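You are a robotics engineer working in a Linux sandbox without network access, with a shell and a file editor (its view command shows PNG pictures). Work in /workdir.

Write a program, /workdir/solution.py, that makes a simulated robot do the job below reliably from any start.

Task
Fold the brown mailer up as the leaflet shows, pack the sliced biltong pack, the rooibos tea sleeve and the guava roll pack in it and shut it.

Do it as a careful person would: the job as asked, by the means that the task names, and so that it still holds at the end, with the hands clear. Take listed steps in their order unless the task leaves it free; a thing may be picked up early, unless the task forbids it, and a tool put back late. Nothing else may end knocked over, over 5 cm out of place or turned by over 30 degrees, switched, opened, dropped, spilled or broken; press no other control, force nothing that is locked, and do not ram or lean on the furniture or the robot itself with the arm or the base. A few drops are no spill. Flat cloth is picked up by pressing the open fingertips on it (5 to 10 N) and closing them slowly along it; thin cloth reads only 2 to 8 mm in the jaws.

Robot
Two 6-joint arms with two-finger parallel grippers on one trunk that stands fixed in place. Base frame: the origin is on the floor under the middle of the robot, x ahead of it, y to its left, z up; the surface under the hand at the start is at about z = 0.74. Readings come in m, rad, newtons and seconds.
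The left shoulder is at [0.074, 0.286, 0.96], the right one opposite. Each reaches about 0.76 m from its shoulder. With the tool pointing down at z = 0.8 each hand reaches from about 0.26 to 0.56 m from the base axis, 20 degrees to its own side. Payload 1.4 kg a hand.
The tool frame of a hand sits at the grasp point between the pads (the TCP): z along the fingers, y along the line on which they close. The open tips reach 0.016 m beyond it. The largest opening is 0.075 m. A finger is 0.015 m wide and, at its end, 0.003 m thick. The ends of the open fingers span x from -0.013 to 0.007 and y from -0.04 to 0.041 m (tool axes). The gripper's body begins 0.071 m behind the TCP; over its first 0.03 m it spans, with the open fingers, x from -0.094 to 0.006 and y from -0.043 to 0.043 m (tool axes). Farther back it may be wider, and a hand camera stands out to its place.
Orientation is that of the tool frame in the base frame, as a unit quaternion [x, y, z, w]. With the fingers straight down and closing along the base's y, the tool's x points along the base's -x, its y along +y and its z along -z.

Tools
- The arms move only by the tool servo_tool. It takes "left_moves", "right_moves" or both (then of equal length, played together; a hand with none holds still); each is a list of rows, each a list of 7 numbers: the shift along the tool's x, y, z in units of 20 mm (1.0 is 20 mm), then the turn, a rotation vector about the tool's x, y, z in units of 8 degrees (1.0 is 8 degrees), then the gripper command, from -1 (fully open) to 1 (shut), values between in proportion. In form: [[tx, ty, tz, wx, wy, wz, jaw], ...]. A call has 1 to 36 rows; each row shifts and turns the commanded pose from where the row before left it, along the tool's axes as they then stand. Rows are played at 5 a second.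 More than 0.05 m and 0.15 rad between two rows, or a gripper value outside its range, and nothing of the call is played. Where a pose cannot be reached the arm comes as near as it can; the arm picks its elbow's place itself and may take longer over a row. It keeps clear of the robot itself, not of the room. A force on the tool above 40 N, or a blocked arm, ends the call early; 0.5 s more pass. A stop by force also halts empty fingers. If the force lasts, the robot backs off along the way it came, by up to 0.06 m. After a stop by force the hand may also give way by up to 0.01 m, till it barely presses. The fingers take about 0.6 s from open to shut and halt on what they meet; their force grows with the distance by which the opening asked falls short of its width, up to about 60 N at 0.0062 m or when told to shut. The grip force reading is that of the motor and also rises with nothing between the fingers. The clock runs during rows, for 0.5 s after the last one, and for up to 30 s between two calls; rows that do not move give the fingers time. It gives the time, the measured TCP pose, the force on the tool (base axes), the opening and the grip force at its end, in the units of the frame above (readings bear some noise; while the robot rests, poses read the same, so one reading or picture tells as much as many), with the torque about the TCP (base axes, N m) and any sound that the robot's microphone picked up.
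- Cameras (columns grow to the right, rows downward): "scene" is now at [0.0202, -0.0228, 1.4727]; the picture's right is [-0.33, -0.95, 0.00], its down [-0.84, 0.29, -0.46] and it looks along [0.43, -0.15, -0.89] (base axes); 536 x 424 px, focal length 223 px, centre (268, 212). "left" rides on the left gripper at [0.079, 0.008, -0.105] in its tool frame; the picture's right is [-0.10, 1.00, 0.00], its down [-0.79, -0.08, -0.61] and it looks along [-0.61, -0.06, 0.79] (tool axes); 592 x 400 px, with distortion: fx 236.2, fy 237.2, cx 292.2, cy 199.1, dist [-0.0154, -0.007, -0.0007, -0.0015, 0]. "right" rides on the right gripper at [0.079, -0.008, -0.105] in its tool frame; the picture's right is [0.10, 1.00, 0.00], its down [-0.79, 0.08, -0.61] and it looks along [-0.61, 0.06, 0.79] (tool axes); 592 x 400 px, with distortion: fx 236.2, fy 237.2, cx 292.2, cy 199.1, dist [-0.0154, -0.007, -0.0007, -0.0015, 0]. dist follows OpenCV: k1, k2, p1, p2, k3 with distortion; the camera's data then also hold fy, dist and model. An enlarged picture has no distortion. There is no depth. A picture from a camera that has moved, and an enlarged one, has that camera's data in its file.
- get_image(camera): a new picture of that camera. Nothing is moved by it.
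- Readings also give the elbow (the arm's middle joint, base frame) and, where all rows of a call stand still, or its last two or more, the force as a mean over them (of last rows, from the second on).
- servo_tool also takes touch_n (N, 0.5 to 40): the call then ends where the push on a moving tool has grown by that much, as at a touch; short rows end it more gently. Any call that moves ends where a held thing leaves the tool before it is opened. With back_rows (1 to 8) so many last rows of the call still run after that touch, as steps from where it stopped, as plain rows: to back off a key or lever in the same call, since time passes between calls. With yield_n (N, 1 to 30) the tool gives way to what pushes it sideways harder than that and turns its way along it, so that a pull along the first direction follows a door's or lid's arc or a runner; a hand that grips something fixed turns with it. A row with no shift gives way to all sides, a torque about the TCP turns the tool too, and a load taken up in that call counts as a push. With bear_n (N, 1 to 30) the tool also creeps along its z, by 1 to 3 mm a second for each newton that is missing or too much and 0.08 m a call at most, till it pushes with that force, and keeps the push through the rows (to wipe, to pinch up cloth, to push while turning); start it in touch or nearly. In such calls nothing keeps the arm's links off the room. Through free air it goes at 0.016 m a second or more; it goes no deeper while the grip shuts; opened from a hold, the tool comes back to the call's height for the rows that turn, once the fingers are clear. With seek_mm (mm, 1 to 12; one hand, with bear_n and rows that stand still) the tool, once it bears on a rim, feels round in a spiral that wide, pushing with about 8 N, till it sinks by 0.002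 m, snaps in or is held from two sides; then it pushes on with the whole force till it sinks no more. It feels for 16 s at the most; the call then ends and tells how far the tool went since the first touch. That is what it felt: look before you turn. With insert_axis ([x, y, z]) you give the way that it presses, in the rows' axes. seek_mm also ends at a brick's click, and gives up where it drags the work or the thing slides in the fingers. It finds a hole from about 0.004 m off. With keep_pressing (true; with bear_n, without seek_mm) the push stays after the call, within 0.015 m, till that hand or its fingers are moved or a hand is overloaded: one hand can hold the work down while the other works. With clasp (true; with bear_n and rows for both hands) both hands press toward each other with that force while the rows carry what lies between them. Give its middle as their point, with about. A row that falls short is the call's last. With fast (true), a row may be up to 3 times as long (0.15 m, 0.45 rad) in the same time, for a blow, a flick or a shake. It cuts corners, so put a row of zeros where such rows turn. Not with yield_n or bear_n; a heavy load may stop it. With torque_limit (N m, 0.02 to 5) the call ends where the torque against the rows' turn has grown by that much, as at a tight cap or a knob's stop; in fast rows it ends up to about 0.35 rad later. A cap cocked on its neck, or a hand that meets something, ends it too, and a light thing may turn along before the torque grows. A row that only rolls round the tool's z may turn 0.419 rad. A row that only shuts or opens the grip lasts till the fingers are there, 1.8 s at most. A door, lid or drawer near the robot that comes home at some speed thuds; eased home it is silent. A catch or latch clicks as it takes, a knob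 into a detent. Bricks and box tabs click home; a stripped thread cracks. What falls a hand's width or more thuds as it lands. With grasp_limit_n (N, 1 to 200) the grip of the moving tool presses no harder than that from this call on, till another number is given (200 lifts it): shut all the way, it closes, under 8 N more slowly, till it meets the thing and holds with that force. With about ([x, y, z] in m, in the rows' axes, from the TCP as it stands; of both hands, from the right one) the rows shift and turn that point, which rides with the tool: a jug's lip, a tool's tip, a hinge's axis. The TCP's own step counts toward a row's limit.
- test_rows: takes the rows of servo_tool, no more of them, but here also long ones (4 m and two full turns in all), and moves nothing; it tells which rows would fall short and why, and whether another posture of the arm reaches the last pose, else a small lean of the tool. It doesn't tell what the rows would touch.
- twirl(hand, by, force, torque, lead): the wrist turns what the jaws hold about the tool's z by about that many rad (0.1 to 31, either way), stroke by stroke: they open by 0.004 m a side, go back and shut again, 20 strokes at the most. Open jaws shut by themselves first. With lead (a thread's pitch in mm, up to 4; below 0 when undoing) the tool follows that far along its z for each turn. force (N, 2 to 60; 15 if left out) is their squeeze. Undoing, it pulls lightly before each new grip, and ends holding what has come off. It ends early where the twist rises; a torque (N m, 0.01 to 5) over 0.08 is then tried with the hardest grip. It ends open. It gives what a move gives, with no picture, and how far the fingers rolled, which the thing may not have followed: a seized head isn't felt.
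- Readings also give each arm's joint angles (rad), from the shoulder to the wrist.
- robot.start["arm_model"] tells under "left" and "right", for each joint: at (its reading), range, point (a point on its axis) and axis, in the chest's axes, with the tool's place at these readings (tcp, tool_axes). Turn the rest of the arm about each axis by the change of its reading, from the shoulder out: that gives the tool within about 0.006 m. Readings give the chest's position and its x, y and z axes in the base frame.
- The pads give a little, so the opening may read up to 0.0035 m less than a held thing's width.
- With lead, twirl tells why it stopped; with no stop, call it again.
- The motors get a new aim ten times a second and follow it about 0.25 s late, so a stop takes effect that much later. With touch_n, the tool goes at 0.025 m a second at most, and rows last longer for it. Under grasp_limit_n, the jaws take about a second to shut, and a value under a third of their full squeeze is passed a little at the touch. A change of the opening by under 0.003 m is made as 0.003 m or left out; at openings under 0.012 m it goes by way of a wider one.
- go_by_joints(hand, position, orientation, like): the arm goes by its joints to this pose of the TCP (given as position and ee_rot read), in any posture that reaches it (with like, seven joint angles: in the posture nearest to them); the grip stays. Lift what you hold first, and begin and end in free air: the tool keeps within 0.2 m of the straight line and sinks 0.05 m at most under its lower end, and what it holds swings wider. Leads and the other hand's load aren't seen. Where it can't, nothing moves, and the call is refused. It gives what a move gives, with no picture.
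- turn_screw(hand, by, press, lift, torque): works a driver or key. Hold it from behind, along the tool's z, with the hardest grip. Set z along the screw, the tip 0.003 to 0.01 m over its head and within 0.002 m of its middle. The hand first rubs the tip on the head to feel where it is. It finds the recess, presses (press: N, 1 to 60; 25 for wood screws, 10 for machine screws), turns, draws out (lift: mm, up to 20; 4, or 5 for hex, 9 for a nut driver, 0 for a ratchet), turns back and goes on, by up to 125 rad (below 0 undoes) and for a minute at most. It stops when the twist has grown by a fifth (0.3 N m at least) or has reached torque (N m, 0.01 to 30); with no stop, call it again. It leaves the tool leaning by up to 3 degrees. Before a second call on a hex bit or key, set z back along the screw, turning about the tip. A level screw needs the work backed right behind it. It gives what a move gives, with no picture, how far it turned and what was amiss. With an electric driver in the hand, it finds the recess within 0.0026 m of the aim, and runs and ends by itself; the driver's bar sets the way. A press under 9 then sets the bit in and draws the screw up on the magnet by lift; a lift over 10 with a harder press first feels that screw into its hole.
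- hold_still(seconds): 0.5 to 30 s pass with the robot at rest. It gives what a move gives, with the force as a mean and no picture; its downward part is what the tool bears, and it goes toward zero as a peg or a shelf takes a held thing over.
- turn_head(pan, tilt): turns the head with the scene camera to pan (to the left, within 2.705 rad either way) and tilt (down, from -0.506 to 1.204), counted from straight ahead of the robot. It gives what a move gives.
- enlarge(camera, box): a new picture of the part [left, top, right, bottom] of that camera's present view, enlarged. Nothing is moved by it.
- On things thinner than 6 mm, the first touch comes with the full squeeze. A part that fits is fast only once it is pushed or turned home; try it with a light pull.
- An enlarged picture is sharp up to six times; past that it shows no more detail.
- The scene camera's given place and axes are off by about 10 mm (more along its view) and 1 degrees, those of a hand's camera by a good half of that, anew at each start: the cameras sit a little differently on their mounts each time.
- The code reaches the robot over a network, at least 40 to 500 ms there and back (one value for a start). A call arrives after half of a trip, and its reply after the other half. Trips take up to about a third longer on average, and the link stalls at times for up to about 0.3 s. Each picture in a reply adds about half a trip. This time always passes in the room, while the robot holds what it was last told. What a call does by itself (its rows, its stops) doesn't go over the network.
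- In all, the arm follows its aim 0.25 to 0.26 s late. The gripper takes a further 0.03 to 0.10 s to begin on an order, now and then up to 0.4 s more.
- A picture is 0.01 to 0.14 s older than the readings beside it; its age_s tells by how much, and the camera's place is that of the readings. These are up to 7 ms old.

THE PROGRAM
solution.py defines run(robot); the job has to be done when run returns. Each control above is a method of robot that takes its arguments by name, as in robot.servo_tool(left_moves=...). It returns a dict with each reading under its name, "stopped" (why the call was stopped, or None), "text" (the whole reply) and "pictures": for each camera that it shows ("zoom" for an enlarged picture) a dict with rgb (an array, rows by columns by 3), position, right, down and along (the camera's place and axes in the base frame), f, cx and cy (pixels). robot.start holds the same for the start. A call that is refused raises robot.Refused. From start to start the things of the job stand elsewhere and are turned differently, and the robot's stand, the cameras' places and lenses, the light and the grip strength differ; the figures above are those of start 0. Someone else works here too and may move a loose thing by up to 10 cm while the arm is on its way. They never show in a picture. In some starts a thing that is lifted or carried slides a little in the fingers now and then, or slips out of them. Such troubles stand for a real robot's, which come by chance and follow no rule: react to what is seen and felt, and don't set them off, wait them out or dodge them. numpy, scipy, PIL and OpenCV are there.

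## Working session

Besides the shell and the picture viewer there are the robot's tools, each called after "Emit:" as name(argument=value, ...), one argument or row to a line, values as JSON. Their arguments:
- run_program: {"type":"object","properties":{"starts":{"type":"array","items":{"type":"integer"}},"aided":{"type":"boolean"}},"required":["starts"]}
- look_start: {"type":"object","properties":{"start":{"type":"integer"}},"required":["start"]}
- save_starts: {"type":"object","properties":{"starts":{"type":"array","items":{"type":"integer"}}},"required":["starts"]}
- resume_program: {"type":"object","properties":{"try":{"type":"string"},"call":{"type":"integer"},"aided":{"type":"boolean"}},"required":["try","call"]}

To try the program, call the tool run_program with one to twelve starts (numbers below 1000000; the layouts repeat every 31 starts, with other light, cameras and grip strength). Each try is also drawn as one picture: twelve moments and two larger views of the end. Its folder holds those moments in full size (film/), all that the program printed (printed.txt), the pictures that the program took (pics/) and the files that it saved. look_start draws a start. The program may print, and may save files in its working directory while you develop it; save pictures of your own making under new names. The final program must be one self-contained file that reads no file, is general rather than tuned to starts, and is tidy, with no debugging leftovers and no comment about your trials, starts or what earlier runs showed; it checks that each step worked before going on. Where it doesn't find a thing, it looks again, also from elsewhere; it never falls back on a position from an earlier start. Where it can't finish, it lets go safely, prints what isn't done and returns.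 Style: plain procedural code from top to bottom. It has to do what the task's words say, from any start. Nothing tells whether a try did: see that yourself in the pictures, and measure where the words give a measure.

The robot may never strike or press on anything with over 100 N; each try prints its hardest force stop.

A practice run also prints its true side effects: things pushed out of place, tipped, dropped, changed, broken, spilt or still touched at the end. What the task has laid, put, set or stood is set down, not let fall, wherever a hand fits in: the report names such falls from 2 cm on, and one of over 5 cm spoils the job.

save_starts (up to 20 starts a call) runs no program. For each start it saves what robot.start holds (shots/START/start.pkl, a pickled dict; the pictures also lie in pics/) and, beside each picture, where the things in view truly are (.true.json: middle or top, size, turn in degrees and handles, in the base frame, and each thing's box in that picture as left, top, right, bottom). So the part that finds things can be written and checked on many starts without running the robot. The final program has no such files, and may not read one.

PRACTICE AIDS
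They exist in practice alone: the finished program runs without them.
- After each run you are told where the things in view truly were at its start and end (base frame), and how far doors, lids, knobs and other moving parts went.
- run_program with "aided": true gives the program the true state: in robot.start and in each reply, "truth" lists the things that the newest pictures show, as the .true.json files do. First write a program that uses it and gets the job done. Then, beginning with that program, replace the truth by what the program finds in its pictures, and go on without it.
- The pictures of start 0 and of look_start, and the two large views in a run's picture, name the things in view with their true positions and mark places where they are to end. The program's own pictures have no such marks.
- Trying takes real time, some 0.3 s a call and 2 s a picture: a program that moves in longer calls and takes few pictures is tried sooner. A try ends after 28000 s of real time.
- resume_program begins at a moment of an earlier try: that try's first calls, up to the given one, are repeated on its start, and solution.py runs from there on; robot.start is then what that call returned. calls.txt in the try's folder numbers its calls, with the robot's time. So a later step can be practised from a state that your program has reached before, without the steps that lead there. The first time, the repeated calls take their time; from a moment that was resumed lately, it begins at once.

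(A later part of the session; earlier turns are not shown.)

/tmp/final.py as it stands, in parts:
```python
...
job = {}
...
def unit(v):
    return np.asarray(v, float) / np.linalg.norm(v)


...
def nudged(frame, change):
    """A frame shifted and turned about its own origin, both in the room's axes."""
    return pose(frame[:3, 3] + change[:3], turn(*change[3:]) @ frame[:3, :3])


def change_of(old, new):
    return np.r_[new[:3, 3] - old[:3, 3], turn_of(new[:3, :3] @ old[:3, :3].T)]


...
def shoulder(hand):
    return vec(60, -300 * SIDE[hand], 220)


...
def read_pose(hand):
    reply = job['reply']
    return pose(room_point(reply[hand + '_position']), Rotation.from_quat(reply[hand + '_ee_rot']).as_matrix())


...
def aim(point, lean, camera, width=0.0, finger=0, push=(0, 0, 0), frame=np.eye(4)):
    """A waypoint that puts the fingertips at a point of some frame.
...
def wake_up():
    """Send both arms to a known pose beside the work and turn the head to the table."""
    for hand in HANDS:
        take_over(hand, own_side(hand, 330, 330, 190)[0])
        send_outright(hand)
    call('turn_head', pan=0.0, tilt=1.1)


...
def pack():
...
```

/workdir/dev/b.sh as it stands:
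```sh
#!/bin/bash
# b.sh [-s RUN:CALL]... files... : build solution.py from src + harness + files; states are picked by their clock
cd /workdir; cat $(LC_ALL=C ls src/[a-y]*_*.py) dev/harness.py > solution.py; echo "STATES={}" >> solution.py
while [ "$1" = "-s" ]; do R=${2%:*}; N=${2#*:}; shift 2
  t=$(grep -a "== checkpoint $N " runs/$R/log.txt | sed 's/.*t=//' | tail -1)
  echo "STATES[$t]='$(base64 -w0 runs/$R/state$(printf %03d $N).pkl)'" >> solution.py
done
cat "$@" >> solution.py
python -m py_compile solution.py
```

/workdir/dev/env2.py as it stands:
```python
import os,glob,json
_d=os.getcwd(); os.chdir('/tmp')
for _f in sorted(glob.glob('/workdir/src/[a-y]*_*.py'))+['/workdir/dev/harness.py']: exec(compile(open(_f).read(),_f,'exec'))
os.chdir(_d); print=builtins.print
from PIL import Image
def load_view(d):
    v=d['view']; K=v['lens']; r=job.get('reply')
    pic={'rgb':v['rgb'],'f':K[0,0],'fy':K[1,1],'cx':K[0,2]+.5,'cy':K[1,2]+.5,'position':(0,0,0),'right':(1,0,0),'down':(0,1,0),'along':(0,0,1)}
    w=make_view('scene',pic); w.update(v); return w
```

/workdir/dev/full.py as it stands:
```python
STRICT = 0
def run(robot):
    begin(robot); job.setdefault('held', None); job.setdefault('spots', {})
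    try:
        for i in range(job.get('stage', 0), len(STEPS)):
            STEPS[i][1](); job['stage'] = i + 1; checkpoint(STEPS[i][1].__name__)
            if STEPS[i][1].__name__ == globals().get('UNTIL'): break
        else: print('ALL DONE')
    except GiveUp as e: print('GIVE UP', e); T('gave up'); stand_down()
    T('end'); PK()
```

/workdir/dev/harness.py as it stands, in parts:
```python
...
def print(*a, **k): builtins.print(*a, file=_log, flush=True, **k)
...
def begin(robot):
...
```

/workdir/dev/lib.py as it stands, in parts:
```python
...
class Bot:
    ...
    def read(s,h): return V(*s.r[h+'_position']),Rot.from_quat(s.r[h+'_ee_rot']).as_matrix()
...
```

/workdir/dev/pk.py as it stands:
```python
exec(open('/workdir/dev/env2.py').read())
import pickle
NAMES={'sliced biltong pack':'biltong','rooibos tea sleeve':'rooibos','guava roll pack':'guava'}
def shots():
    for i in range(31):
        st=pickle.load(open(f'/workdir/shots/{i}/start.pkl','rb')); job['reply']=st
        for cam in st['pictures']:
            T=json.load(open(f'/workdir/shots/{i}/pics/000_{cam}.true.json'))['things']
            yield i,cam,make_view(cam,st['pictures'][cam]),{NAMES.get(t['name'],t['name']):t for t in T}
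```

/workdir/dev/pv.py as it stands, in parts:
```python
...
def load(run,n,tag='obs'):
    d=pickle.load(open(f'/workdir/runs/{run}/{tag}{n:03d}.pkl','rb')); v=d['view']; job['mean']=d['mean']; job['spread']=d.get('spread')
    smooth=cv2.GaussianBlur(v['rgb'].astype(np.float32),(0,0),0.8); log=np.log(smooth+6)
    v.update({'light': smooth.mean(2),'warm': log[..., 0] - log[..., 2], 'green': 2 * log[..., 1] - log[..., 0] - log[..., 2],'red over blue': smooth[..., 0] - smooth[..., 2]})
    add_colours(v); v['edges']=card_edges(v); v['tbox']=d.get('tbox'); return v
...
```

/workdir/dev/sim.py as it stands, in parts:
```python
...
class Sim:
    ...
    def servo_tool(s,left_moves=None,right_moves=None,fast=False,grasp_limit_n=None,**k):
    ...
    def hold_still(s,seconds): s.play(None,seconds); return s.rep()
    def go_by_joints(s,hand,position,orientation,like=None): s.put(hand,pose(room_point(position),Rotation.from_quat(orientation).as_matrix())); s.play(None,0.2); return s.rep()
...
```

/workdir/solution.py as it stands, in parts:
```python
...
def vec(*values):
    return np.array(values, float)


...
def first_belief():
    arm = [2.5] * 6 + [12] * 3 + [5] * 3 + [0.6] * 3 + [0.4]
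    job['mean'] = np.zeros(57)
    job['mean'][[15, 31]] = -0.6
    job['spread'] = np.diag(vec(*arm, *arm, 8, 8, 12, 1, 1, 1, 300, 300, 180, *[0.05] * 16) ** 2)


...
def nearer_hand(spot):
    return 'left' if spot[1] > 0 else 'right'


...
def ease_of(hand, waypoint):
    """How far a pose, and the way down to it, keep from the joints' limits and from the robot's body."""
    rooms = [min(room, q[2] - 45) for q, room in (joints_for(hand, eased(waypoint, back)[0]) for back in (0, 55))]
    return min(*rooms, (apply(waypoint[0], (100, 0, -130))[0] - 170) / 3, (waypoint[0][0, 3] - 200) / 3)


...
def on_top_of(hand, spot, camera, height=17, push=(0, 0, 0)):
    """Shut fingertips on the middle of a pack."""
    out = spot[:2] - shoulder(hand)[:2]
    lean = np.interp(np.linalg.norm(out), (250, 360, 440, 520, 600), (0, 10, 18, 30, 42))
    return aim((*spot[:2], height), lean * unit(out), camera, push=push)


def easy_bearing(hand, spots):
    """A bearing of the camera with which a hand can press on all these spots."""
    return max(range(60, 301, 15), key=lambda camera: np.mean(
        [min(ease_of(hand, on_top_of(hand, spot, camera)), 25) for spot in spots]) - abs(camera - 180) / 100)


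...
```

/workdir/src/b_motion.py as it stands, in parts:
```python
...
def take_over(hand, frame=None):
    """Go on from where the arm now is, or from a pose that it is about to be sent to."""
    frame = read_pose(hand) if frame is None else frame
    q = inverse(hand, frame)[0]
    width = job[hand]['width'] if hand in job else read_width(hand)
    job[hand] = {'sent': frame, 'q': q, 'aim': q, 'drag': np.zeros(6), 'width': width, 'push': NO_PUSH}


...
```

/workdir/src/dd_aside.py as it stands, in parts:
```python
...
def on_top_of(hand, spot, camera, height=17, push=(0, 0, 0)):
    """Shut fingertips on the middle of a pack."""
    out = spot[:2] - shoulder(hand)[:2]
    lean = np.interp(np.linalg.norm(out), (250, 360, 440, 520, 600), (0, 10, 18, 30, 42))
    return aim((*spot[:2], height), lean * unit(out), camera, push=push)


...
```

```bash
cd /workdir && sed -n '110,150p' runs/106_start233/calls.txt | tr '\n' ';'; cat src/b_motion.py
```

```text
110 148.2 s enlarge;111 149.8 s hold_still;112 150.1 s get_image;113 153.1 s servo_tool;114 154.0 s go_by_joints;115 154.9 s go_by_joints;116 156.3 s servo_tool;117 157.8 s hold_still;118 158.1 s get_image;119 159.2 s go_by_joints;120 161.3 s servo_tool;121 162.8 s hold_still;122 163.0 s get_image;123 164.7 s servo_tool;124 166.2 s hold_still;125 166.4 s get_image;126 167.9 s servo_tool;127 168.1 s enlarge;128 169.8 s hold_still;129 170.0 s get_image;130 170.5 s enlarge;131 172.1 s hold_still;132 172.5 s get_image;133 173.8 s go_by_joints;134 174.7 s servo_tool;135 174.9 s enlarge;136 176.5 s hold_still;137 176.8 s get_image;138 177.2 s enlarge;139 178.9 s hold_still;140 179.1 s get_image;141 180.4 s go_by_joints;142 181.4 s servo_tool;143 181.6 s enlarge;144 183.3 s hold_still;145 183.5 s get_image;146 184.0 s enlarge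;147 185.7 s hold_still;148 185.9 s get_image;149 187.3 s go_by_joints;150 188.3 s servo_tool;

# ---------------------------------------------------------------- moving

STIFFNESS = vec(80, 80, 80, 13, 10, 10)
FRICTION = vec(0.15, 0.65, 0.45, 0.35, 0.35, 0.3)
NO_PUSH = np.zeros(6)


def call(name, **arguments):
    reply = getattr(job['robot'], name)(**arguments)
    if 'left_position' in reply:
        job['reply'] = reply
    return reply


def read_pose(hand):
    reply = job['reply']
    return pose(room_point(reply[hand + '_position']), Rotation.from_quat(reply[hand + '_ee_rot']).as_matrix())


def read_joints(hand):
    return inverse(hand, read_pose(hand))[0]


def read_width(hand):
    return job['reply'][hand + '_width'] * 1000


def hand_pose(hand):
    return true_pose(hand, read_joints(hand))


def take_over(hand, frame=None):
    """Go on from where the arm now is, or from a pose that it is about to be sent to."""
    frame = read_pose(hand) if frame is None else frame
    q = inverse(hand, frame)[0]
    width = job[hand]['width'] if hand in job else read_width(hand)
    job[hand] = {'sent': frame, 'q': q, 'aim': q, 'drag': np.zeros(6), 'width': width, 'push': NO_PUSH}


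def send_outright(hand):
    """Give an arm its pose as a whole: rows count from the robot's own aim, which a stop leaves unknown."""
    frame = job[hand]['sent']
    try:
        stopped = call('go_by_joints', hand=hand, position=((frame[:3, 3] + (0, 0, TABLE_HEIGHT)) / 1000).tolist(),
                       orientation=Rotation.from_matrix(frame[:3, :3]).as_quat().tolist(),
                       like=job['reply'][hand + '_joint angles'])['stopped']
        if stopped:
            job['astray'] = set(HANDS)
    except job['robot'].Refused as refusal:
        D('  refused', refusal)
        stopped = True
    if stopped:
        D('  outright stopped', stopped)
        take_over(hand)
    else:
        job['astray'].discard(hand)


def has_strayed(hand):
    """Whether a hand in free air is farther from where it was sent than its soft joints explain."""
    miss = change_of(job[hand]['sent'], read_pose(hand))
    return np.linalg.norm(miss[:3]) > 20 or np.linalg.norm(miss[3:]) > 3.5


def stretches(hand, way, by_joints):
    """The stretches of a way, each as (start, end) with a pose or joint angles, an opening and a push."""
    arm = job[hand]
    places = [(arm['q'] if by_joints else true_pose(hand, arm['q']), arm['width'], arm['push'])]
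    for frame, width, push in way:
        places.append((joints_for(hand, frame)[0] if by_joints else frame, width, push))
    return list(zip(places, places[1:]))


def between(hand, start, end, part):
    """Joint readings, opening and push part way along a stretch."""
    if start[0].ndim == 1:
        q = start[0] + (end[0] - start[0]) * part
    else:
        q = joints_for(hand, nudged(start[0], change_of(start[0], end[0]) * part))[0]
    q = np.clip(q, JOINT_LOW + 1, JOINT_HIGH - 1)
    return q, start[1] + (end[1] - start[1]) * part, start[2] + (end[2] - start[2]) * part


def rows_needed(hand, start, end, speed):
    frames = [forward(hand, between(hand, start, end, part)[0]) for part in (0, 0.25, 0.5, 0.75, 1)]
    changes = np.array([change_of(a, b) for a, b in zip(frames, frames[1:])])
    length = max(np.linalg.norm(changes[:, :3], axis=1).sum() + 2 * np.linalg.norm(end[2] - start[2]),
                 2.5 * np.linalg.norm(changes[:, 3:], axis=1).sum())
    touching = end[2].any() and not start[2].any()
    return max(1, int(np.ceil(length * 5 / (min(speed, 40) if touching else speed))))


def next_state(hand, arm, q, width, push):
    """The pose to send so that the soft, sticky joints come to q and push with that force (N) and moment (N m)."""
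    aim = q.copy()
    if push.any():
        slopes = jacobian(hand, q)
        aim += np.degrees((np.degrees(slopes[:3].T @ push[:3] / 1000) + slopes[3:].T @ push[3:]) / STIFFNESS)
    drag = np.clip(arm['drag'] + (aim - arm['aim']) / 0.1, -1, 1)
    sent = forward(hand, np.clip(aim + FRICTION * drag, JOINT_LOW, JOINT_HIGH))
    return {'sent': sent, 'q': q, 'aim': aim, 'drag': drag, 'width': width, 'push': push}


def move(ways, speed=100, by_joints=False, again=True, **options):
    """Take each hand through its list of (pose, opening, push), all hands in step, at about speed mm/s.

    Tells whether they got through; after a stop by force the rest is tried once more, slowly.
    """
    for hand in HANDS + HANDS[:1]:
        if hand in job['astray']:
            send_outright(hand)
    count = max(map(len, ways.values()))
    ways = {hand: way + way[-1:] * (count - len(way)) for hand, way in ways.items()}
    parts = {hand: stretches(hand, way, by_joints) for hand, way in ways.items()}
    states, heading_for = [{hand: job[hand] for hand in ways}], [0]
    for i in range(count):
        n = max(rows_needed(hand, *parts[hand][i], speed) for hand in ways)
        for k in range(n):
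            last = states[-1]
            state = {hand: next_state(hand, last[hand], *between(hand, *parts[hand][i], (k + 1) / n)) for hand in ways}
            changes = {hand: change_of(last[hand]['sent'], state[hand]['sent']) for hand in ways}
            size = max(max(np.linalg.norm(c[:3]) / 48, np.linalg.norm(c[3:]) / 8.3) for c in changes.values())
            pieces = max(1, int(np.ceil(size / (3 if speed > 110 else 1))))
            states += [{hand: {**state[hand], 'sent': nudged(last[hand]['sent'], changes[hand] * (j + 1) / pieces)}
                        for hand in ways} for j in range(pieces)]
            heading_for += [i] * pieces
    for first in range(0, len(states) - 1, 36):
        if not play(states[first:first + 37], {**options, 'fast': True} if speed > 110 else options):
            stopped = job['reply']['stopped'] or ''
            row = re.search(r'in row (\d+)', stopped)
            slid_off = 'left the tool' in stopped and not job['held']
            if not (row and (again or slid_off)):
                return False
            rest = heading_for[min(first + int(row.group(1)), len(states) - 1)]
            return move({hand: way[rest:] for hand, way in ways.items()}, min(speed / 2, 60), by_joints, False, **options)
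    job['astray'].update(hand for hand in ways if by_joints and has_strayed(hand))
    return True


def play(states, options):
    """Send the rows that lead through these states of the arms; tells whether all of them were played."""
    rows = {hand + '_moves': [] for hand in states[0]}
    for old, new in zip(states, states[1:]):
        for hand in new:
            change, back = change_of(old[hand]['sent'], new[hand]['sent']), old[hand]['sent'][:3, :3].T
            jaw = np.clip(1 - 2 * new[hand]['width'] / 75, -1, 1)
            rows[hand + '_moves'].append(np.r_[back @ change[:3] / 20, back @ change[3:] / 8, jaw].tolist())
    reply = call('servo_tool', **rows, **options)
    job['clicks'] += reply['text'].count('click')
    job.update(states[-1])
    if reply['stopped']:
        job['astray'] = set(HANDS)
        for hand in states[0]:
            take_over(hand)
        return False
    shortfalls = re.findall(r'(left|right) hand out of reach\D*(\d+).*?short by ([\d.]+) m', reply['text'])
    for hand, row, short in shortfalls:
        old, new = states[int(row) - 1], states[int(row)]
        change = change_of(old[hand]['sent'], new[hand]['sent'])
        part = max(0, 1 - 1000 * float(short) / max(np.linalg.norm(change[:3]), 1))
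        job.update({other: new[other] for other in new if other not in [entry[0] for entry in shortfalls]})
        job[hand] = {**new[hand], 'sent': nudged(old[hand]['sent'], change * part)}
        job['astray'].add(hand)
    return not shortfalls


def aim(point, lean, camera, width=0.0, finger=0, push=(0, 0, 0), frame=np.eye(4)):
    """A waypoint that puts the fingertips at a point of some frame.

    The fingers lean from straight down by the vector lean (degrees, toward x and y), and the camera's side
    of the hand faces the bearing camera.  With finger 1 or -1, the point is for that finger's pad.
    """
    axes = turn(lean[1], -lean[0], 0) @ turn(0, 0, camera + 180) @ FLIP
    tool = pose(point, axes) @ pose((0, -finger * width / 2, -16))
    return frame @ tool, float(width), np.r_[frame[:3, :3] @ vec(*push), 0, 0, 0]
```

```bash
cd /workdir && grep -n "^def go_to" -A75 src/*.py | sed 's/^src[^-]*-[0-9]*-//' | head -130; grep -n "def stand_back" -A25 src/*.py | sed 's/^src[^-]*-[0-9]*-//'; grep -n "LOOKOUTS" src/*.py; grep -n "def bear_on" -A22 src/*.py | sed 's/^src[^-]*-[0-9]*-//'; grep -n "def joints_for" -A22 src/*.py | sed 's/^src[^-]*-[0-9]*-//'
```

```text
src/d_setup.py:25:def go_to(targets, height=60):
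    """Take hands up from where they are and across to points above their targets."""
    move({hand: [here(hand), above(here(hand), height), above(target, height)] for hand, target in targets.items()},
         250, by_joints=True)


def bear_on(hand, waypoint):
    """Push down at a waypoint till the hand rests on something; gives how much higher than expected that is."""
    rise = 0
    for _ in range(4):
        move({hand: [(pose((0, 0, rise)) @ waypoint[0],) + waypoint[1:]]}, 40)
        miss = (hand_pose(hand) - here(hand)[0])[2, 3]
        rise += miss
        if miss > -1.5:
            break
    return rise


def insist(step, failure, tries=4):
    """Repeat a step till it tells that it has worked."""
    if not any(step() for _ in range(tries)):
        raise GiveUp(failure)


def stand_back(hands=HANDS, posture=(330, 300, 170, 0, 15, 160), height=110):
    go_to({hand: own_side(hand, *posture) for hand in hands}, height)


LOOKOUTS = ((260, 460, 210, 10, 0, 170), (330, 300, 170, 0, 0, 180),
            (380, 200, 200, 20, 0, 130), (330, 450, 150, 0, -15, 200))


def wake_up():
    """Send both arms to a known pose beside the work and turn the head to the table."""
    for hand in HANDS:
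        take_over(hand, own_side(hand, 330, 330, 190)[0])
        send_outright(hand)
    call('turn_head', pan=0.0, tilt=1.1)


def locate_box(yaws):
    """Find the box anew in a picture of the whole scene; tells whether it was found."""
    job['scene'] = photo('scene')
    place = find_box(job['scene'], the_box(), yaws)
    if place:
        expect({'x': place['x'], 'y': place['y']}, 20)
        expect({'yaw': wrap(place['yaw'] + 90) - 90}, 4)
        observe(job['scene'])
    return bool(place)


def locate_blank():
    """Find the flat blank anew, if need be with the arms in other places."""
    for posture in LOOKOUTS:
        if locate_box(range(0, 360, 5)):
            return
        stand_back(posture=posture, height=130)
    raise GiveUp('the flat mailer was not found')


def look(*hands, instead=()):
    """Update the belief from a close-up of the scene and from these hands' cameras.

    instead lists other angles that some creases may have; one of them is taken if it fits the pictures better.
    """
    for _ in range(3):
        shapes = [{**the_box(), **angles} for angles in ({}, *instead)]
        corners = np.vstack([corners for shape in shapes for corners in outlines(shape)])
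        views = [close_up(np.r_[corners - (30, 30, 0), corners + (30, 30, 0)])] + [photo(hand) for hand in hands]
        scores = [sum(coverage(view, shape) @ (1, -1) for view in views) for shape in shapes]
        best = np.argmax(np.r_[scores[0] + 500, scores[1:]])
        card, bare = coverage(views[0], shapes[best])
        D('  look', [int((score - scores[0]) / 100) for score in scores[1:]], f'card {card / 100:.0f} bare {bare / (card + bare + 1):.3f}')
        if bare < 0.12 * (card + bare):
            if best:
                expect(instead[best - 1], 8)
src/d_setup.py:49:def stand_back(hands=HANDS, posture=(330, 300, 170, 0, 15, 160), height=110):
    go_to({hand: own_side(hand, *posture) for hand in hands}, height)


LOOKOUTS = ((260, 460, 210, 10, 0, 170), (330, 300, 170, 0, 0, 180),
            (380, 200, 200, 20, 0, 130), (330, 450, 150, 0, -15, 200))


def wake_up():
    """Send both arms to a known pose beside the work and turn the head to the table."""
    for hand in HANDS:
        take_over(hand, own_side(hand, 330, 330, 190)[0])
        send_outright(hand)
    call('turn_head', pan=0.0, tilt=1.1)


def locate_box(yaws):
    """Find the box anew in a picture of the whole scene; tells whether it was found."""
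    job['scene'] = photo('scene')
    place = find_box(job['scene'], the_box(), yaws)
    if place:
        expect({'x': place['x'], 'y': place['y']}, 20)
        expect({'yaw': wrap(place['yaw'] + 90) - 90}, 4)
        observe(job['scene'])
    return bool(place)

src/d_setup.py:53:LOOKOUTS = ((260, 460, 210, 10, 0, 170), (330, 300, 170, 0, 0, 180),
src/d_setup.py:78:    for posture in LOOKOUTS:
src/dd_aside.py:11:    for posture in LOOKOUTS:
src/d_setup.py:31:def bear_on(hand, waypoint):
    """Push down at a waypoint till the hand rests on something; gives how much higher than expected that is."""
    rise = 0
    for _ in range(4):
        move({hand: [(pose((0, 0, rise)) @ waypoint[0],) + waypoint[1:]]}, 40)
        miss = (hand_pose(hand) - here(hand)[0])[2, 3]
        rise += miss
        if miss > -1.5:
            break
    return rise


def insist(step, failure, tries=4):
    """Repeat a step till it tells that it has worked."""
    if not any(step() for _ in range(tries)):
        raise GiveUp(failure)


def stand_back(hands=HANDS, posture=(330, 300, 170, 0, 15, 160), height=110):
    go_to({hand: own_side(hand, *posture) for hand in hands}, height)


LOOKOUTS = ((260, 460, 210, 10, 0, 170), (330, 300, 170, 0, 0, 180),
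src/a_base.py:238:def joints_for(hand, frame):
    """The joint readings at which the TCP truly has this pose, and the room left to the nearest limit."""
    offsets, gains, shift = arm_errors(hand)
    q, room = inverse(hand, pose(-shift) @ frame)
    q = (q - offsets) / gains
    return q, min(room, (q - JOINT_LOW).min(), (JOINT_HIGH - q).min())
```

```bash
cd /workdir && cat > /tmp/probe.py <<'E'
def run(robot):
    r=robot.hold_still(seconds=0.5); print(r['text'])
    p=r['right_position']; q=r['right_ee_rot']
    for d in ((0,0,0),(0,0,0.05),(0.05,0,0),(0.05,0,0.05),(0,-0.05,0.05)):
        pass
    def rows(v):
        from scipy.spatial.transform import Rotation
        import numpy as np
        R=Rotation.from_quat(q).as_matrix(); return [list(R.T@np.array(v)/20)+[0,0,0,-1]]
    for v in ((0,0,0),(0,0,10),(10,0,0),(0,-10,0),(10,-10,10),(0,0,-10),(30,0,30)):
        print(v, robot.test_rows(right_moves=rows(v))['text'])
    try: print(robot.go_by_joints(hand='right',position=p,orientation=q,like=r['right_joint angles'])['text'])
    except robot.Refused as e: print('refused',e)
    print(robot.servo_tool(right_moves=rows((10,-10,10))*3)['text'])
E
cp /tmp/probe.py solution.py
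```

```text
(no output)
```

Emit:
resume_program(
  try="106_start233",
  call=140,
)

```text
start 233: the program ran to its end; ended at 183 s after 10 calls; force stops 0; side effects: none; picture: runs/108_start233/film.png
truly, at the start (base frame, m): brown mailer middle [0.444, 0.093, 0.741], turned 41.0 degrees; sliced biltong pack middle [0.295, 0.449, 0.748], turned 49.0 degrees; brown mailer inside top [0.442, 0.096, 0.743], turned 41.0 degrees; rooibos tea sleeve middle [0.365, -0.279, 0.749], turned 158.0 degrees; guava roll pack middle [0.215, -0.27, 0.748], turned -47.0 degrees; brown mailer left lid wing middle [0.227, 0.163, 0.741], turned to 0.0 degrees (shut 90.0, open 0.0); brown mailer lid middle [0.317, 0.241, 0.741], turned to -0.0 degrees (shut 90.0, open 0.0); brown mailer left back ear middle [0.284, 0.083, 0.741], turned to 0.0 degrees (shut 90.0, open 0.0); brown mailer back wall middle [0.38, 0.168, 0.741], turned to -0.0 degrees (shut 90.0, open 0.0); brown mailer left inner wall middle [0.278, -0.05, 0.741], turned to 0.0 degrees (shut 90.0, open 0.0); brown mailer tuck flap middle [0.257, 0.311, 0.741], turned to -0.0 degrees (shut 90.0, open 0.0); brown mailer left wall top middle [0.308, -0.024, 0.741], turned to 0.0 degrees (shut 90.0, open 0.0); brown mailer left outer wall middle [0.338, 0.002, 0.741], turned to 0.0 degrees (shut 90.0, open 0.0); brown mailer left front ear middle [0.41, -0.063, 0.741], turned to -0.0 degrees (shut 90.0, open 0.0); brown mailer right lid wing middle [0.408, 0.318, 0.741], turned to 0.0 degrees (shut 90.0, open 0.0); brown mailer right back ear middle [0.478, 0.25, 0.741], turned to 0.0 degrees (shut 90.0, open 0.0)
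truly, at the end (base frame, m): brown mailer middle [0.444, 0.093, 0.741], turned 41.0 degrees; sliced biltong pack middle [0.326, 0.509, 0.748], turned 49.0 degrees; brown mailer inside top [0.442, 0.096, 0.743], turned 41.0 degrees; rooibos tea sleeve middle [0.364, -0.379, 0.749], turned 158.0 degrees; guava roll pack middle [0.215, -0.27, 0.748], turned -47.0 degrees; brown mailer tuck flap middle [0.257, 0.311, 0.741], turned to -0.0 degrees (shut 90.0, open 0.0); brown mailer right lid wing middle [0.408, 0.318, 0.741], turned to 0.0 degrees (shut 90.0, open 0.0); brown mailer lid middle [0.317, 0.241, 0.741], turned to -0.0 degrees (shut 90.0, open 0.0); brown mailer left inner wall middle [0.278, -0.05, 0.741], turned to 0.0 degrees (shut 90.0, open 0.0); brown mailer left wall top middle [0.308, -0.024, 0.741], turned to 0.0 degrees (shut 90.0, open 0.0); brown mailer right back ear middle [0.478, 0.25, 0.741], turned to 0.0 degrees (shut 90.0, open 0.0); brown mailer left front ear middle [0.41, -0.063, 0.741], turned to -0.0 degrees (shut 90.0, open 0.0); brown mailer left outer wall middle [0.338, 0.002, 0.741], turned to 0.0 degrees (shut 90.0, open 0.0); brown mailer back wall middle [0.38, 0.168, 0.741], turned to -0.0 degrees (shut 90.0, open 0.0); brown mailer left lid wing middle [0.227, 0.163, 0.741], turned to 0.0 degrees (shut 90.0, open 0.0); brown mailer right wall top middle [0.581, 0.21, 0.741], turned to 0.0 degrees (shut 90.0, open 0.0)
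truly, parts that move: brown mailer left lid wing turns from 90 (shut) to 0 (open) degrees: 0 at the start, 0 to 0 on the way, 0 at the end; brown mailer lid turns from 90 (shut) to 0 (open) degrees: -0 at the start, -0 to -0 on the way, -0 at the end; brown mailer left back ear turns from 90 (shut) to 0 (open) degrees: 0 at the start, 0 to 0 on the way, 0 at the end; brown mailer back wall turns from 90 (shut) to 0 (open) degrees: -0 at the start, -0 to -0 on the way, -0 at the end; brown mailer left inner wall turns from 90 (shut) to 0 (open) degrees: 0 at the start, 0 to 0 on the way, 0 at the end; brown mailer tuck flap turns from 90 (shut) to 0 (open) degrees: -0 at the start, -0 to -0 on the way, -0 at the end; brown mailer left wall top turns from 90 (shut) to 0 (open) degrees: 0 at the start, 0 to 0 on the way, 0 at the end; brown mailer left outer wall turns from 90 (shut) to 0 (open) degrees: 0 at the start, 0 to 0 on the way, 0 at the end
_rot: [0.593, 0.805, 0.025, 0.01]
right_contact_force: [0.1, -0.3, 0.2]
right_mean force: [-0.18, -0.11, 0.09]
right_moment: [0.0, 0.0, -0.02]
right_width: 0.075
right_gripper_force: 0.1
right_joint angles: [-0.148, -0.276, 0.0, 2.665, 0.71, 1.536, 1.122]
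right_elbow: [0.009, -0.292, 1.2138]
chest position: [-0.0001, -0.0001, 0.96]
chest axes: [[1.0, 0.0, 0.0], [0.0, 1.0, 0.0], [0.0, 0.0, 1.0]]
head pan, tilt: [0.0, 1.101]
stops so far: 1
(0, 0, 0) every row is in reach
(0, 0, 10) every row is in reach
(10, 0, 0) every row is in reach
(0, -10, 0) every row is in reach
(10, -10, 10) every row is in reach
(0, 0, -10) right hand would fall short: row 1 (row 1: the arm would meet the robot's body; short by 0.01 m and 0.0 rad; no clear posture reaches the last pose from here; it does with the tool turned by [-0.07, 0.244, 0.0] rad about the base axes)
(30, 0, 30) every row is in reach
clock: 182.0
left_position: [0.3149, 0.5017, 0.8269]
left_ee_rot: [0.514, 0.856, 0.047, 0.014]
left_contact_force: [-0.4, -0.2, 0.2]
left_moment: [-0.03, 0.01, 0.01]
left_width: 0.0748
left_gripper_force: 0.1
left_joint angles: [-0.522, 0.281, 0.0, 2.159, 0.606, 1.592, -1.606]
left_elbow: [0.1409, 0.347, 1.214]
right_position: [0.2154, -0.2772, 0.8366]
right_ee_rot: [0.593, 0.805, 0.025, 0.01]
right_contact_force: [-0.7, 1.1, 0.7]
right_moment: [0.01, 0.03, 0.01]
right_width: 0.075
right_gripper_force: 0.0
right_joint angles: [-0.148, -0.276, 0.0, 2.665, 0.71, 1.536, 1.122]
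right_elbow: [0.009, -0.292, 1.2138]
chest position: [-0.0001, -0.0001, 0.96]
chest axes: [[1.0, 0.0, 0.0], [0.0, 1.0, 0.0], [0.0, 0.0, 1.0]]
head pan, tilt: [0.0, 1.101]
stops so far: 1
clock: 183.4
left_position: [0.3148, 0.5016, 0.8268]
left_ee_rot: [0.514, 0.856, 0.047, 0.014]
left_contact_force: [0.4, -0.2, 1.7]
left_moment: [-0.03, 0.01, 0.02]
left_width: 0.0748
left_gripper_force: 0.1
left_joint angles: [-0.522, 0.281, 0.0, 2.159, 0.606, 1.592, -1.606]
left_elbow: [0.1409, 0.347, 1.214]
right_position: [0.2432, -0.3071, 0.8653]
right_ee_rot: [0.593, 0.805, 0.023, 0.013]
right_contact_force: [-1.2, 1.6, -0.4]
right_moment: [-0.01, -0.02, -0.04]
right_width: 0.075
right_gripper_force: 0.1
right_joint angles: [-0.274, -0.199, 0.0, 2.478, 0.822, 1.536, 0.998]
right_elbow: [0.029, -0.2909, 1.2192]
right joints allow a turn about the tool's z of: [1.047, -3.491]
chest position: [-0.0001, -0.0001, 0.96]
chest axes: [[1.0, 0.0, 0.0], [0.0, 1.0, 0.0], [0.0, 0.0, 1.0]]
head pan, tilt: [0.0, 1.101]
stops so far: 1
```

```bash
cd /workdir && sed -n 1,30p src/d_setup.py; sed -n '/^def eased/,/^def go_to/p' src/b_motion.py | head -50; python - <<'E'
import json,glob
for i in range(31):
    T={}
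    for f in glob.glob(f'/workdir/shots/{i}/pics/*.true.json'):
        for t in json.load(open(f))['things']: T[t['name']]=t
    print(i,' '.join(f"{n[:3]}({T[n]['centre'][0]*1000:.0f},{T[n]['centre'][1]*1000:.0f},{T[n]['yaw']:.0f})" for n in ('sliced biltong pack','rooibos tea sleeve','guava roll pack') if n in T))
E
```

```text
# ---------------------------------------------------------------- getting ready

def own_side(hand, x, y, z, lean_x=0, lean_in=0, camera=180, width=0):
    """A waypoint in the room, given as for the left hand and mirrored for the right one."""
    s = -SIDE[hand]
    return aim((x, s * y, z), (lean_x, -s * lean_in), s * camera, width)


def eased(waypoint, back=0.0, up=0.0, width=None):
    """A waypoint without its push, drawn back along the fingers and raised."""
    frame = pose((0, 0, up)) @ waypoint[0] @ pose((0, 0, -back))
    return frame, waypoint[1] if width is None else float(width), NO_PUSH


def here(hand):
    return true_pose(hand, job[hand]['q']), job[hand]['width'], NO_PUSH


def above(waypoint, height):
    return eased(waypoint, up=max(0, height - apply(waypoint[0], (0, 0, 16))[2]))


def go_to(targets, height=60):
    """Take hands up from where they are and across to points above their targets."""
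    move({hand: [here(hand), above(here(hand), height), above(target, height)] for hand, target in targets.items()},
         250, by_joints=True)


0 sli(455,271,92) roo(233,-474,-103) gua(523,-303,61)
1 sli(335,503,-155) roo(583,-203,-106) gua(344,-294,34)
2 sli(558,387,-91) roo(556,-289,-100) gua(405,-294,154)
3 sli(289,293,-149) roo(462,-441,-165) gua(266,-334,-141)
4 sli(544,344,31) roo(449,-388,174) gua(405,-491,40)
5 sli(420,362,151) roo(412,-312,-142) gua(251,-397,-51)
6 sli(399,354,126) roo(636,-269,-148) gua(453,-332,68)
7 sli(499,287,8) roo(469,-277,167) gua(306,-370,-74)
8 sli(660,237,-78) roo(500,-406,-114) gua(523,-275,170)
9 sli(356,348,42) roo(552,-387,-5) gua(410,-477,-50)
10 sli(479,329,-158) roo(545,-336,-143) gua(372,-393,12)
11 sli(461,260,-170) roo(515,-447,170) gua(243,-427,123)
12 sli(308,228,31) roo(495,-388,152) gua(286,-487,118)
13 sli(481,413,-61) roo(462,-472,-4) gua(229,-426,118)
14 sli(314,469,-47) roo(301,-386,-14) gua(317,-187,-126)
15 sli(619,269,-106) roo(360,-538,67) gua(575,-371,61)
16 sli(295,449,49) roo(365,-279,158) gua(215,-270,-47)
17 sli(400,258,118) roo(479,-383,142) gua(493,-521,70)
18 sli(460,325,-40) roo(602,-276,15) gua(338,-476,-16)
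19 sli(411,283,41) roo(401,-418,30) gua(254,-420,-123)
20 sli(489,254,97) roo(555,-252,84) gua(264,-362,-164)
21 sli(349,402,150) roo(243,-285,-177) gua(477,-331,67)
22 sli(252,271,-27) roo(470,-454,80) gua(253,-362,-176)
23 sli(539,203,106) roo(356,-645,47) gua(221,-440,-77)
24 sli(221,192,-93) roo(503,-441,102) gua(281,-569,79)
25 sli(485,152,163) roo(481,-424,35) gua(306,-581,-137)
26 sli(476,338,4) roo(521,-291,32) gua(232,-412,-163)
27 sli(523,322,41) roo(414,-418,138) gua(322,-225,112)
28 sli(547,372,175) roo(553,-378,57) gua(405,-347,118)
29 sli(619,365,-82) roo(627,-298,152) gua(371,-407,-63)
30 sli(425,257,-53) roo(429,-388,87) gua(223,-427,-34)
```

```bash
cd /workdir && cat > /tmp/u.py <<'E'
def reach(hand, frames):
    rows=[]; old=read_pose(hand)
    for f in frames:
        c=change_of(old,f); b=old[:3,:3].T; rows.append(np.r_[b@c[:3]/20,b@c[3:]/8,1].tolist()); old=f
    t=job['robot'].test_rows(**{hand+'_moves':rows})['text']
    return '.' if 'every row' in t else ('B' if 'body' in t else 'j')
def run(robot):
    begin(robot); wake_up()
    for y in (-180,-270,-360,-450):
        print('y',y,' cols: bearing 105 140 180 220 per lean 0 -10 -20 -30')
        for x in (150,180,210,240,270):
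            o=''
            for lean in (0,-10,-20,-30):
                for cam in (105,140,180,220):
                    o+=reach('right',[aim((x,y,h),(lean,0),cam)[0] for h in (72,8)])
                o+=' '
            print(x,o)
E
dev/b.sh /tmp/u.py
```

```text
(no output)
```

Emit:
run_program(
  starts=[16],
  aided=true,
)

```text
start 16: the program ran to its end; ended at 41 s after 323 calls; force stops 0; side effects: none; picture: runs/109_start16/film.png
truly, at the start (base frame, m): brown mailer middle [0.444, 0.093, 0.741], turned 41.0 degrees; sliced biltong pack middle [0.295, 0.449, 0.748], turned 49.0 degrees; brown mailer inside top [0.442, 0.096, 0.743], turned 41.0 degrees; rooibos tea sleeve middle [0.365, -0.279, 0.749], turned 158.0 degrees; guava roll pack middle [0.215, -0.27, 0.748], turned -47.0 degrees; brown mailer back wall middle [0.38, 0.168, 0.741], turned to -0.0 degrees (shut 90.0, open 0.0); brown mailer left inner wall middle [0.278, -0.05, 0.741], turned to 0.0 degrees (shut 90.0, open 0.0); brown mailer lid middle [0.317, 0.241, 0.741], turned to -0.0 degrees (shut 90.0, open 0.0); brown mailer left wall top middle [0.308, -0.024, 0.741], turned to 0.0 degrees (shut 90.0, open 0.0); brown mailer left front ear middle [0.41, -0.063, 0.741], turned to -0.0 degrees (shut 90.0, open 0.0); brown mailer left back ear middle [0.284, 0.083, 0.741], turned to 0.0 degrees (shut 90.0, open 0.0); brown mailer left outer wall middle [0.338, 0.002, 0.741], turned to 0.0 degrees (shut 90.0, open 0.0); brown mailer left lid wing middle [0.227, 0.163, 0.741], turned to 0.0 degrees (shut 90.0, open 0.0); brown mailer right back ear middle [0.478, 0.25, 0.741], turned to 0.0 degrees (shut 90.0, open 0.0); brown mailer right lid wing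 middle [0.408, 0.318, 0.741], turned to 0.0 degrees (shut 90.0, open 0.0); brown mailer tuck flap middle [0.257, 0.311, 0.741], turned to -0.0 degrees (shut 90.0, open 0.0)
truly, at the end (base frame, m): brown mailer middle [0.444, 0.093, 0.741], turned 41.0 degrees; sliced biltong pack middle [0.295, 0.449, 0.748], turned 49.0 degrees; brown mailer inside top [0.442, 0.096, 0.743], turned 41.0 degrees; rooibos tea sleeve middle [0.365, -0.279, 0.749], turned 158.0 degrees; guava roll pack middle [0.215, -0.27, 0.748], turned -47.0 degrees; brown mailer tuck flap middle [0.257, 0.311, 0.741], turned to -0.0 degrees (shut 90.0, open 0.0); brown mailer right lid wing middle [0.408, 0.318, 0.741], turned to 0.0 degrees (shut 90.0, open 0.0); brown mailer lid middle [0.317, 0.241, 0.741], turned to -0.0 degrees (shut 90.0, open 0.0); brown mailer right back ear middle [0.478, 0.25, 0.741], turned to 0.0 degrees (shut 90.0, open 0.0); brown mailer back wall middle [0.38, 0.168, 0.741], turned to -0.0 degrees (shut 90.0, open 0.0); brown mailer left lid wing middle [0.227, 0.163, 0.741], turned to 0.0 degrees (shut 90.0, open 0.0); brown mailer left back ear middle [0.284, 0.083, 0.741], turned to 0.0 degrees (shut 90.0, open 0.0); brown mailer right outer wall middle [0.55, 0.184, 0.741], turned to 0.0 degrees (shut 90.0, open 0.0); brown mailer left front ear middle [0.41, -0.063, 0.741], turned to -0.0 degrees (shut 90.0, open 0.0); brown mailer right wall top middle [0.581, 0.21, 0.741], turned to 0.0 degrees (shut 90.0, open 0.0); brown mailer left inner wall middle [0.278, -0.05, 0.741], turned to 0.0 degrees (shut 90.0, open 0.0)
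truly, parts that move: brown mailer back wall turns from 90 (shut) to 0 (open) degrees: -0 at the start, -0 to -0 on the way, -0 at the end; brown mailer left inner wall turns from 90 (shut) to 0 (open) degrees: 0 at the start, 0 to 0 on the way, 0 at the end; brown mailer lid turns from 90 (shut) to 0 (open) degrees: -0 at the start, -0 to -0 on the way, -0 at the end; brown mailer left wall top turns from 90 (shut) to 0 (open) degrees: 0 at the start, 0 to 0 on the way, 0 at the end; brown mailer left front ear turns from 90 (shut) to 0 (open) degrees: -0 at the start, -0 to -0 on the way, -0 at the end; brown mailer left back ear turns from 90 (shut) to 0 (open) degrees: 0 at the start, 0 to 0 on the way, 0 at the end; brown mailer left outer wall turns from 90 (shut) to 0 (open) degrees: 0 at the start, 0 to 0 on the way, 0 at the end; brown mailer left lid wing turns from 90 (shut) to 0 (open) degrees: 0 at the start, 0 to 0 on the way, 0 at the end
```

```bash
cd /workdir && cp dev/final_v1.py solution.py; cat runs/109_start16/log.txt; cat > /tmp/t.py <<'E'
exec(open('/workdir/dev/pk.py').read())
first_belief()
for sp in ((214,-264,133),(221,192,-93),(243,-285,-177),(252,271,-27),(229,-426,118),(223,-427,-34),(170,-300,0)):
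    sp=vec(*sp); h=nearer_hand(sp); print(sp,[ (c,round(ease_of(h,on_top_of(h,sp,c)))) for c in range(60,301,30)], easy_bearing(h,[sp]))
E
python /tmp/t.py
```

```text
y -180  cols: bearing 105 140 180 220 per lean 0 -10 -20 -30
150 BBBB BBBB BBBB BBBB 
180 BB.B BB.B BB.B BB.B 
210 BB.B B... .... .... 
240 .... .... .... .... 
270 .... .... .... .... 
y -270  cols: bearing 105 140 180 220 per lean 0 -10 -20 -30
150 BBBB BBBB BBBB BBBB 
180 BBBB BBBB BB.B BB.B 
210 BBBB B... .... .... 
240 .... .... .... .... 
270 .... .... .... .... 
y -360  cols: bearing 105 140 180 220 per lean 0 -10 -20 -30
150 BBBB BBBB BBBB BBBB 
180 BBBB BB.B BB.B BB.B 
210 BB.B B... .... .... 
240 .... .... .... .... 
270 .... .... .... .... 
y -450  cols: bearing 105 140 180 220 per lean 0 -10 -20 -30
150 .BBB ..BB ..BB ..BB 
180 ...B ...B ...B ...B 
210 ...B .... .... .... 
240 .... .... .... .... 
270 .... .... .... .... 
[ 214. -264.  133.] [(60, -1), (90, 5), (120, -2), (150, -14), (180, -19), (210, -14), (240, -2), (270, 5), (300, 5)] 105
[221. 192. -93.] [(60, 7), (90, 7), (120, 0), (150, -12), (180, -16), (210, -12), (240, 0), (270, 6), (300, -29)] 105
[ 243. -285. -177.] [(60, 6), (90, 14), (120, 8), (150, -5), (180, -9), (210, -5), (240, 8), (270, 14), (300, 14)] 105
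[252. 271. -27.] [(60, 17), (90, 17), (120, 11), (150, -2), (180, -6), (210, -2), (240, 11), (270, 17), (300, 1)] 105
[ 229. -426.  118.] [(60, 10), (90, 10), (120, 3), (150, -9), (180, -14), (210, -9), (240, 3), (270, 2), (300, -33)] 105
[ 223. -427.  -34.] [(60, 8), (90, 8), (120, 1), (150, -11), (180, -16), (210, -11), (240, 1), (270, 1), (300, -34)] 105
[ 170. -300.    0.] [(60, -10), (90, -10), (120, -17), (150, -29), (180, -33), (210, -29), (240, -17), (270, -10), (300, -10)] 105
```

```bash
cd /workdir && for f in runs/09[5-9]_*/log.txt runs/10[0-4]_*/log.txt; do grep -a -H -A1 "out of reach\|refused\|outright" $f | cut -c1-230; done | head -50
```

```text
runs/098_start23/log.txt:  outright stopped stopped (left hand): the held thing left the tool; the commanded pose is now the measured one
runs/098_start23/log.txt:  outright stopped stopped (left hand): the held thing left the tool; the commanded pose is now the measured one
runs/098_start23/log.txt-  ![206] None ['heard: click, click']
runs/098_start24/log.txt:  outright stopped stopped (left hand): the held thing left the tool; the commanded pose is now the measured one
runs/098_start24/log.txt-  ![197] None ['heard: click, click']
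runs/098_start4/log.txt:  outright stopped stopped (right hand): the held thing left the tool; the commanded pose is now the measured one
runs/098_start4/log.txt-[192] squeezed (407,-8,-90.3) front=90 back=91 lid=-11 Lt=12 Li=4 Lfe=95 Lbe=90 Ro=90 Rt=70 Ri=110 Rfe=90 Rbe=90 | r tip[91.8  5.3 24.5] e[-3.1 -0.2  0.5] F[-2.1  1.5  0.7] w8.5
--
runs/098_start4/log.txt:  ![253] None ['right hand out of reach, approached as far as the arm can: row 34 (row 34: the arm would meet the other arm; short by 0.018 m and 0.052 rad)']
runs/098_start4/log.txt-  IK [254] right -6.2 [56.3 67.3 25.8 76.6 -2.9 32. ]
runs/098_start4/log.txt:  ![255] None ['right hand out of reach, approached as far as the arm can: row 1 (row 1: the arm would meet the other arm; short by 0.019 m and 0.052 rad)']
runs/098_start4/log.txt-survey {'guava r': (0.35, None)}
runs/101_start29/log.txt:  ![244] None ["left hand out of reach, approached as far as the arm can: row 7 (row 7: the arm would meet the robot's body; short by 0.039 m and 0.105 rad)"]
runs/101_start29/log.txt:  refused it found no way there; nothing moved
runs/101_start29/log.txt:  outright stopped True
runs/101_start29/log.txt:  ![246] None ["left hand out of reach, approached as far as the arm can: row 1 (row 1: the arm would meet the robot's body; short by 0.011 m and 0.017 rad)"]
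runs/101_start29/log.txt-[246] by side (267,163,-172.3) tilt(90, 62) front=90 back=90 lid=36 Lo=90 Lt=94 Li=85 Lfe=90 Lbe=90 Lw=-8 Ro=90 Rt=94 Ri=86 Rfe=90 Rbe=90 Rw=-35 | l tip[ 47.8 -28.4 155.1] e[-5.5  3.1 11.6] F[-0.5  0.4  1.
runs/101_start29/log.txt:  ![248] None ["left hand out of reach, approached as far as the arm can: row 1 (row 1: the arm would meet the robot's body; short by 0.014 m and 0.035 rad)"]
runs/101_start29/log.txt-[248] brought (267,163,-172.3) tilt(90, 62) front=90 back=90 lid=36 Lo=90 Lt=94 Li=85 Lfe=90 Lbe=90 Lw=-8 Ro=90 Rt=94 Ri=86 Rfe=90 Rbe=90 Rw=-35 | l tip[ 45.  -26.5 150.8] e[ 3.1 -3.2 13.8] F[-0.2  1.3  0.
--
runs/101_start29/log.txt:  ![255] None ["left hand out of reach, approached as far as the arm can: row 6 (row 6: the arm would meet the robot's body; short by 0.008 m and 0.035 rad)"]
runs/101_start29/log.txt:  refused it found no way there; nothing moved
runs/101_start29/log.txt:  outright stopped True
runs/101_start29/log.txt:  ![257] None ["left hand out of reach, approached as far as the arm can: row 1 (row 1: the arm would meet the robot's body; short by 0.012 m and 0.035 rad)"]
runs/101_start29/log.txt-[257] by side (267,163,-172.3) tilt(90, 62) front=90 back=90 lid=36 Lo=90 Lt=94 Li=85 Lfe=90 Lbe=90 Lw=-8 Ro=90 Rt=94 Ri=86 Rfe=90 Rbe=90 Rw=-35 | l tip[ 38.4 -42.  152.1] e[-7.  -0.2 10.3] F[-0.5 -0.9 -0.
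--
runs/101_start29/log.txt:  ![272] None ["left hand out of reach, approached as far as the arm can: row 13 (row 13: the arm would meet the robot's body; short by 0.013 m and 0.017 rad)"]
runs/101_start29/log.txt:  ![274] None ["left hand out of reach, approached as far as the arm can: row 1 (row 1: the arm would meet the robot's body; short by 0.014 m and 0.017 rad)"]
runs/101_start29/log.txt-survey {'sliced ': (np.float64(1.0), array([517.2, 448.9,  99.6]))}
--
runs/101_start29/log.txt:  ![291] None ["left hand out of reach, approached as far as the arm can: row 18 (row 18: the arm would meet the robot's body; short by 0.017 m and 0.052 rad)"]
runs/101_start29/log.txt:  ![293] None ["left hand out of reach, approached as far as the arm can: row 1 (row 1: the arm would meet the robot's body; short by 0.016 m and 0.052 rad)"]
runs/101_start29/log.txt:  ![295] None ["left hand out of reach, approached as far as the arm can: row 1 (row 1: the arm would meet the robot's body; short by 0.012 m and 0.017 rad)"]
runs/101_start29/log.txt:  ![297] None ["left hand out of reach, approached as far as the arm can: row 1 (row 1: the arm would meet the robot's body; short by 0.014 m and 0.017 rad)"]
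runs/101_start29/log.txt:  ![299] None ["left hand out of reach, approached as far as the arm can: row 1 (row 1: the arm would meet the robot's body; short by 0.01 m and 0.017 rad)"]
runs/101_start29/log.txt-survey {'sliced ': (np.float64(0.73), array([340.1,  25.1,  17.6]))}
--
runs/101_start29/log.txt:  ![329] None ["left hand out of reach, approached as far as the arm can: row 7 (row 7: the arm would meet the robot's body; short by 0.021 m and 0.052 rad)"]
runs/101_start29/log.txt:  refused it found no way there; nothing moved
runs/101_start29/log.txt:  outright stopped True
runs/101_start29/log.txt:  ![331] None ["left hand out of reach, approached as far as the arm can: row 1 (row 1: the arm would meet the robot's body; short by 0.023 m and 0.052 rad)"]
runs/101_start29/log.txt:  ![333] None ["left hand out of reach, approached as far as the arm can: row 1 (row 1: the arm would meet the robot's body; short by 0.011 m and 0.035 rad)"]
runs/101_start29/log.txt:  ![335] None ["left hand out of reach, approached as far as the arm can: row 1 (row 1: the arm would meet the robot's body; short by 0.006 m and 0.017 rad)"]
runs/101_start29/log.txt:  ![337] None ["left hand out of reach, approached as far as the arm can: row 1 (row 1: the arm would meet the robot's body; short by 0.006 m and 0.017 rad)", 'heard: thud']
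runs/101_start29/log.txt:  ![339] None ["left hand out of reach, approached as far as the arm can: row 1 (row 1: the arm would meet the robot's body; short by 0.005 m and 0.0 rad)"]
runs/101_start29/log.txt:  ![345] None ["left hand out of reach, approached as far as the arm can: row 1 (row 1: the arm would meet the robot's body; short by 0.004 m and 0.0 rad)"]
runs/101_start29/log.txt:  refused it found no way there; nothing moved
runs/101_start29/log.txt:  outright stopped True
runs/101_start29/log.txt-survey {'sliced ': (0.35, None)}
runs/104_start23/log.txt:  ![271] None ['left hand out of reach, approached as far as the arm can: row 20 (row 20: joint 6 at its end (1 is at the shoulder); short by 0.003 m and 0.122 rad)']
```

```bash
cd /workdir && python - <<'E'
p='src/b_motion.py'
s=open(p).read()
s=s.replace("""        job[hand] = {**new[hand], 'sent': nudged(old[hand]['sent'], change * part)}
""","""        job[hand] = new[hand]
        take_over(hand, nudged(old[hand]['sent'], change * part))
""")
open(p,'w').write(s)
p='src/dd_aside.py'
s=open(p).read()
s=s.replace('''    """Shut fingertips on the middle of a pack."""
    out = spot[:2] - shoulder(hand)[:2]
    lean = np.interp(np.linalg.norm(out), (250, 360, 440, 520, 600), (0, 10, 18, 30, 42))
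    return aim((*spot[:2], height), lean * unit(out), camera, push=push)
''','''    """Shut fingertips on the middle of a pack; far out they point away from the trunk, close to it toward it."""
    out = spot[:2] - shoulder(hand)[:2]
    lean = np.interp(np.linalg.norm(out), (250, 360, 440, 520, 600), (0, 10, 18, 30, 42)) * unit(out)
    return aim((*spot[:2], height), lean - (np.interp(spot[0], (200, 270), (24, 0)), 0), camera, push=push)
''')
open(p,'w').write(s)
E
python /tmp/t.py; (echo "UNTIL='clear_work_place'"; cat dev/full.py) > /tmp/u.py && dev/b.sh /tmp/u.py
```

```text
[ 214. -264.  133.] [(60, -2), (90, 6), (120, 6), (150, 3), (180, -1), (210, 3), (240, 6), (270, 6), (300, 6)] 135
[221. 192. -93.] [(60, 9), (90, 9), (120, 9), (150, 3), (180, -1), (210, 3), (240, 9), (270, 9), (300, -21)] 135
[ 243. -285. -177.] [(60, 4), (90, 15), (120, 15), (150, 4), (180, -1), (210, 4), (240, 15), (270, 15), (300, 13)] 120
[252. 271. -27.] [(60, 17), (90, 18), (120, 16), (150, 4), (180, -1), (210, 4), (240, 16), (270, 18), (300, 1)] 105
[ 229. -426.  118.] [(60, 11), (90, 11), (120, 11), (150, 3), (180, -1), (210, 3), (240, 11), (270, 7), (300, -26)] 120
[ 223. -427.  -34.] [(60, 9), (90, 9), (120, 9), (150, 3), (180, -1), (210, 3), (240, 9), (270, 7), (300, -26)] 120
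[ 170. -300.    0.] [(60, -8), (90, -8), (120, -8), (150, -8), (180, -11), (210, -8), (240, -8), (270, -8), (300, -8)] 150
```

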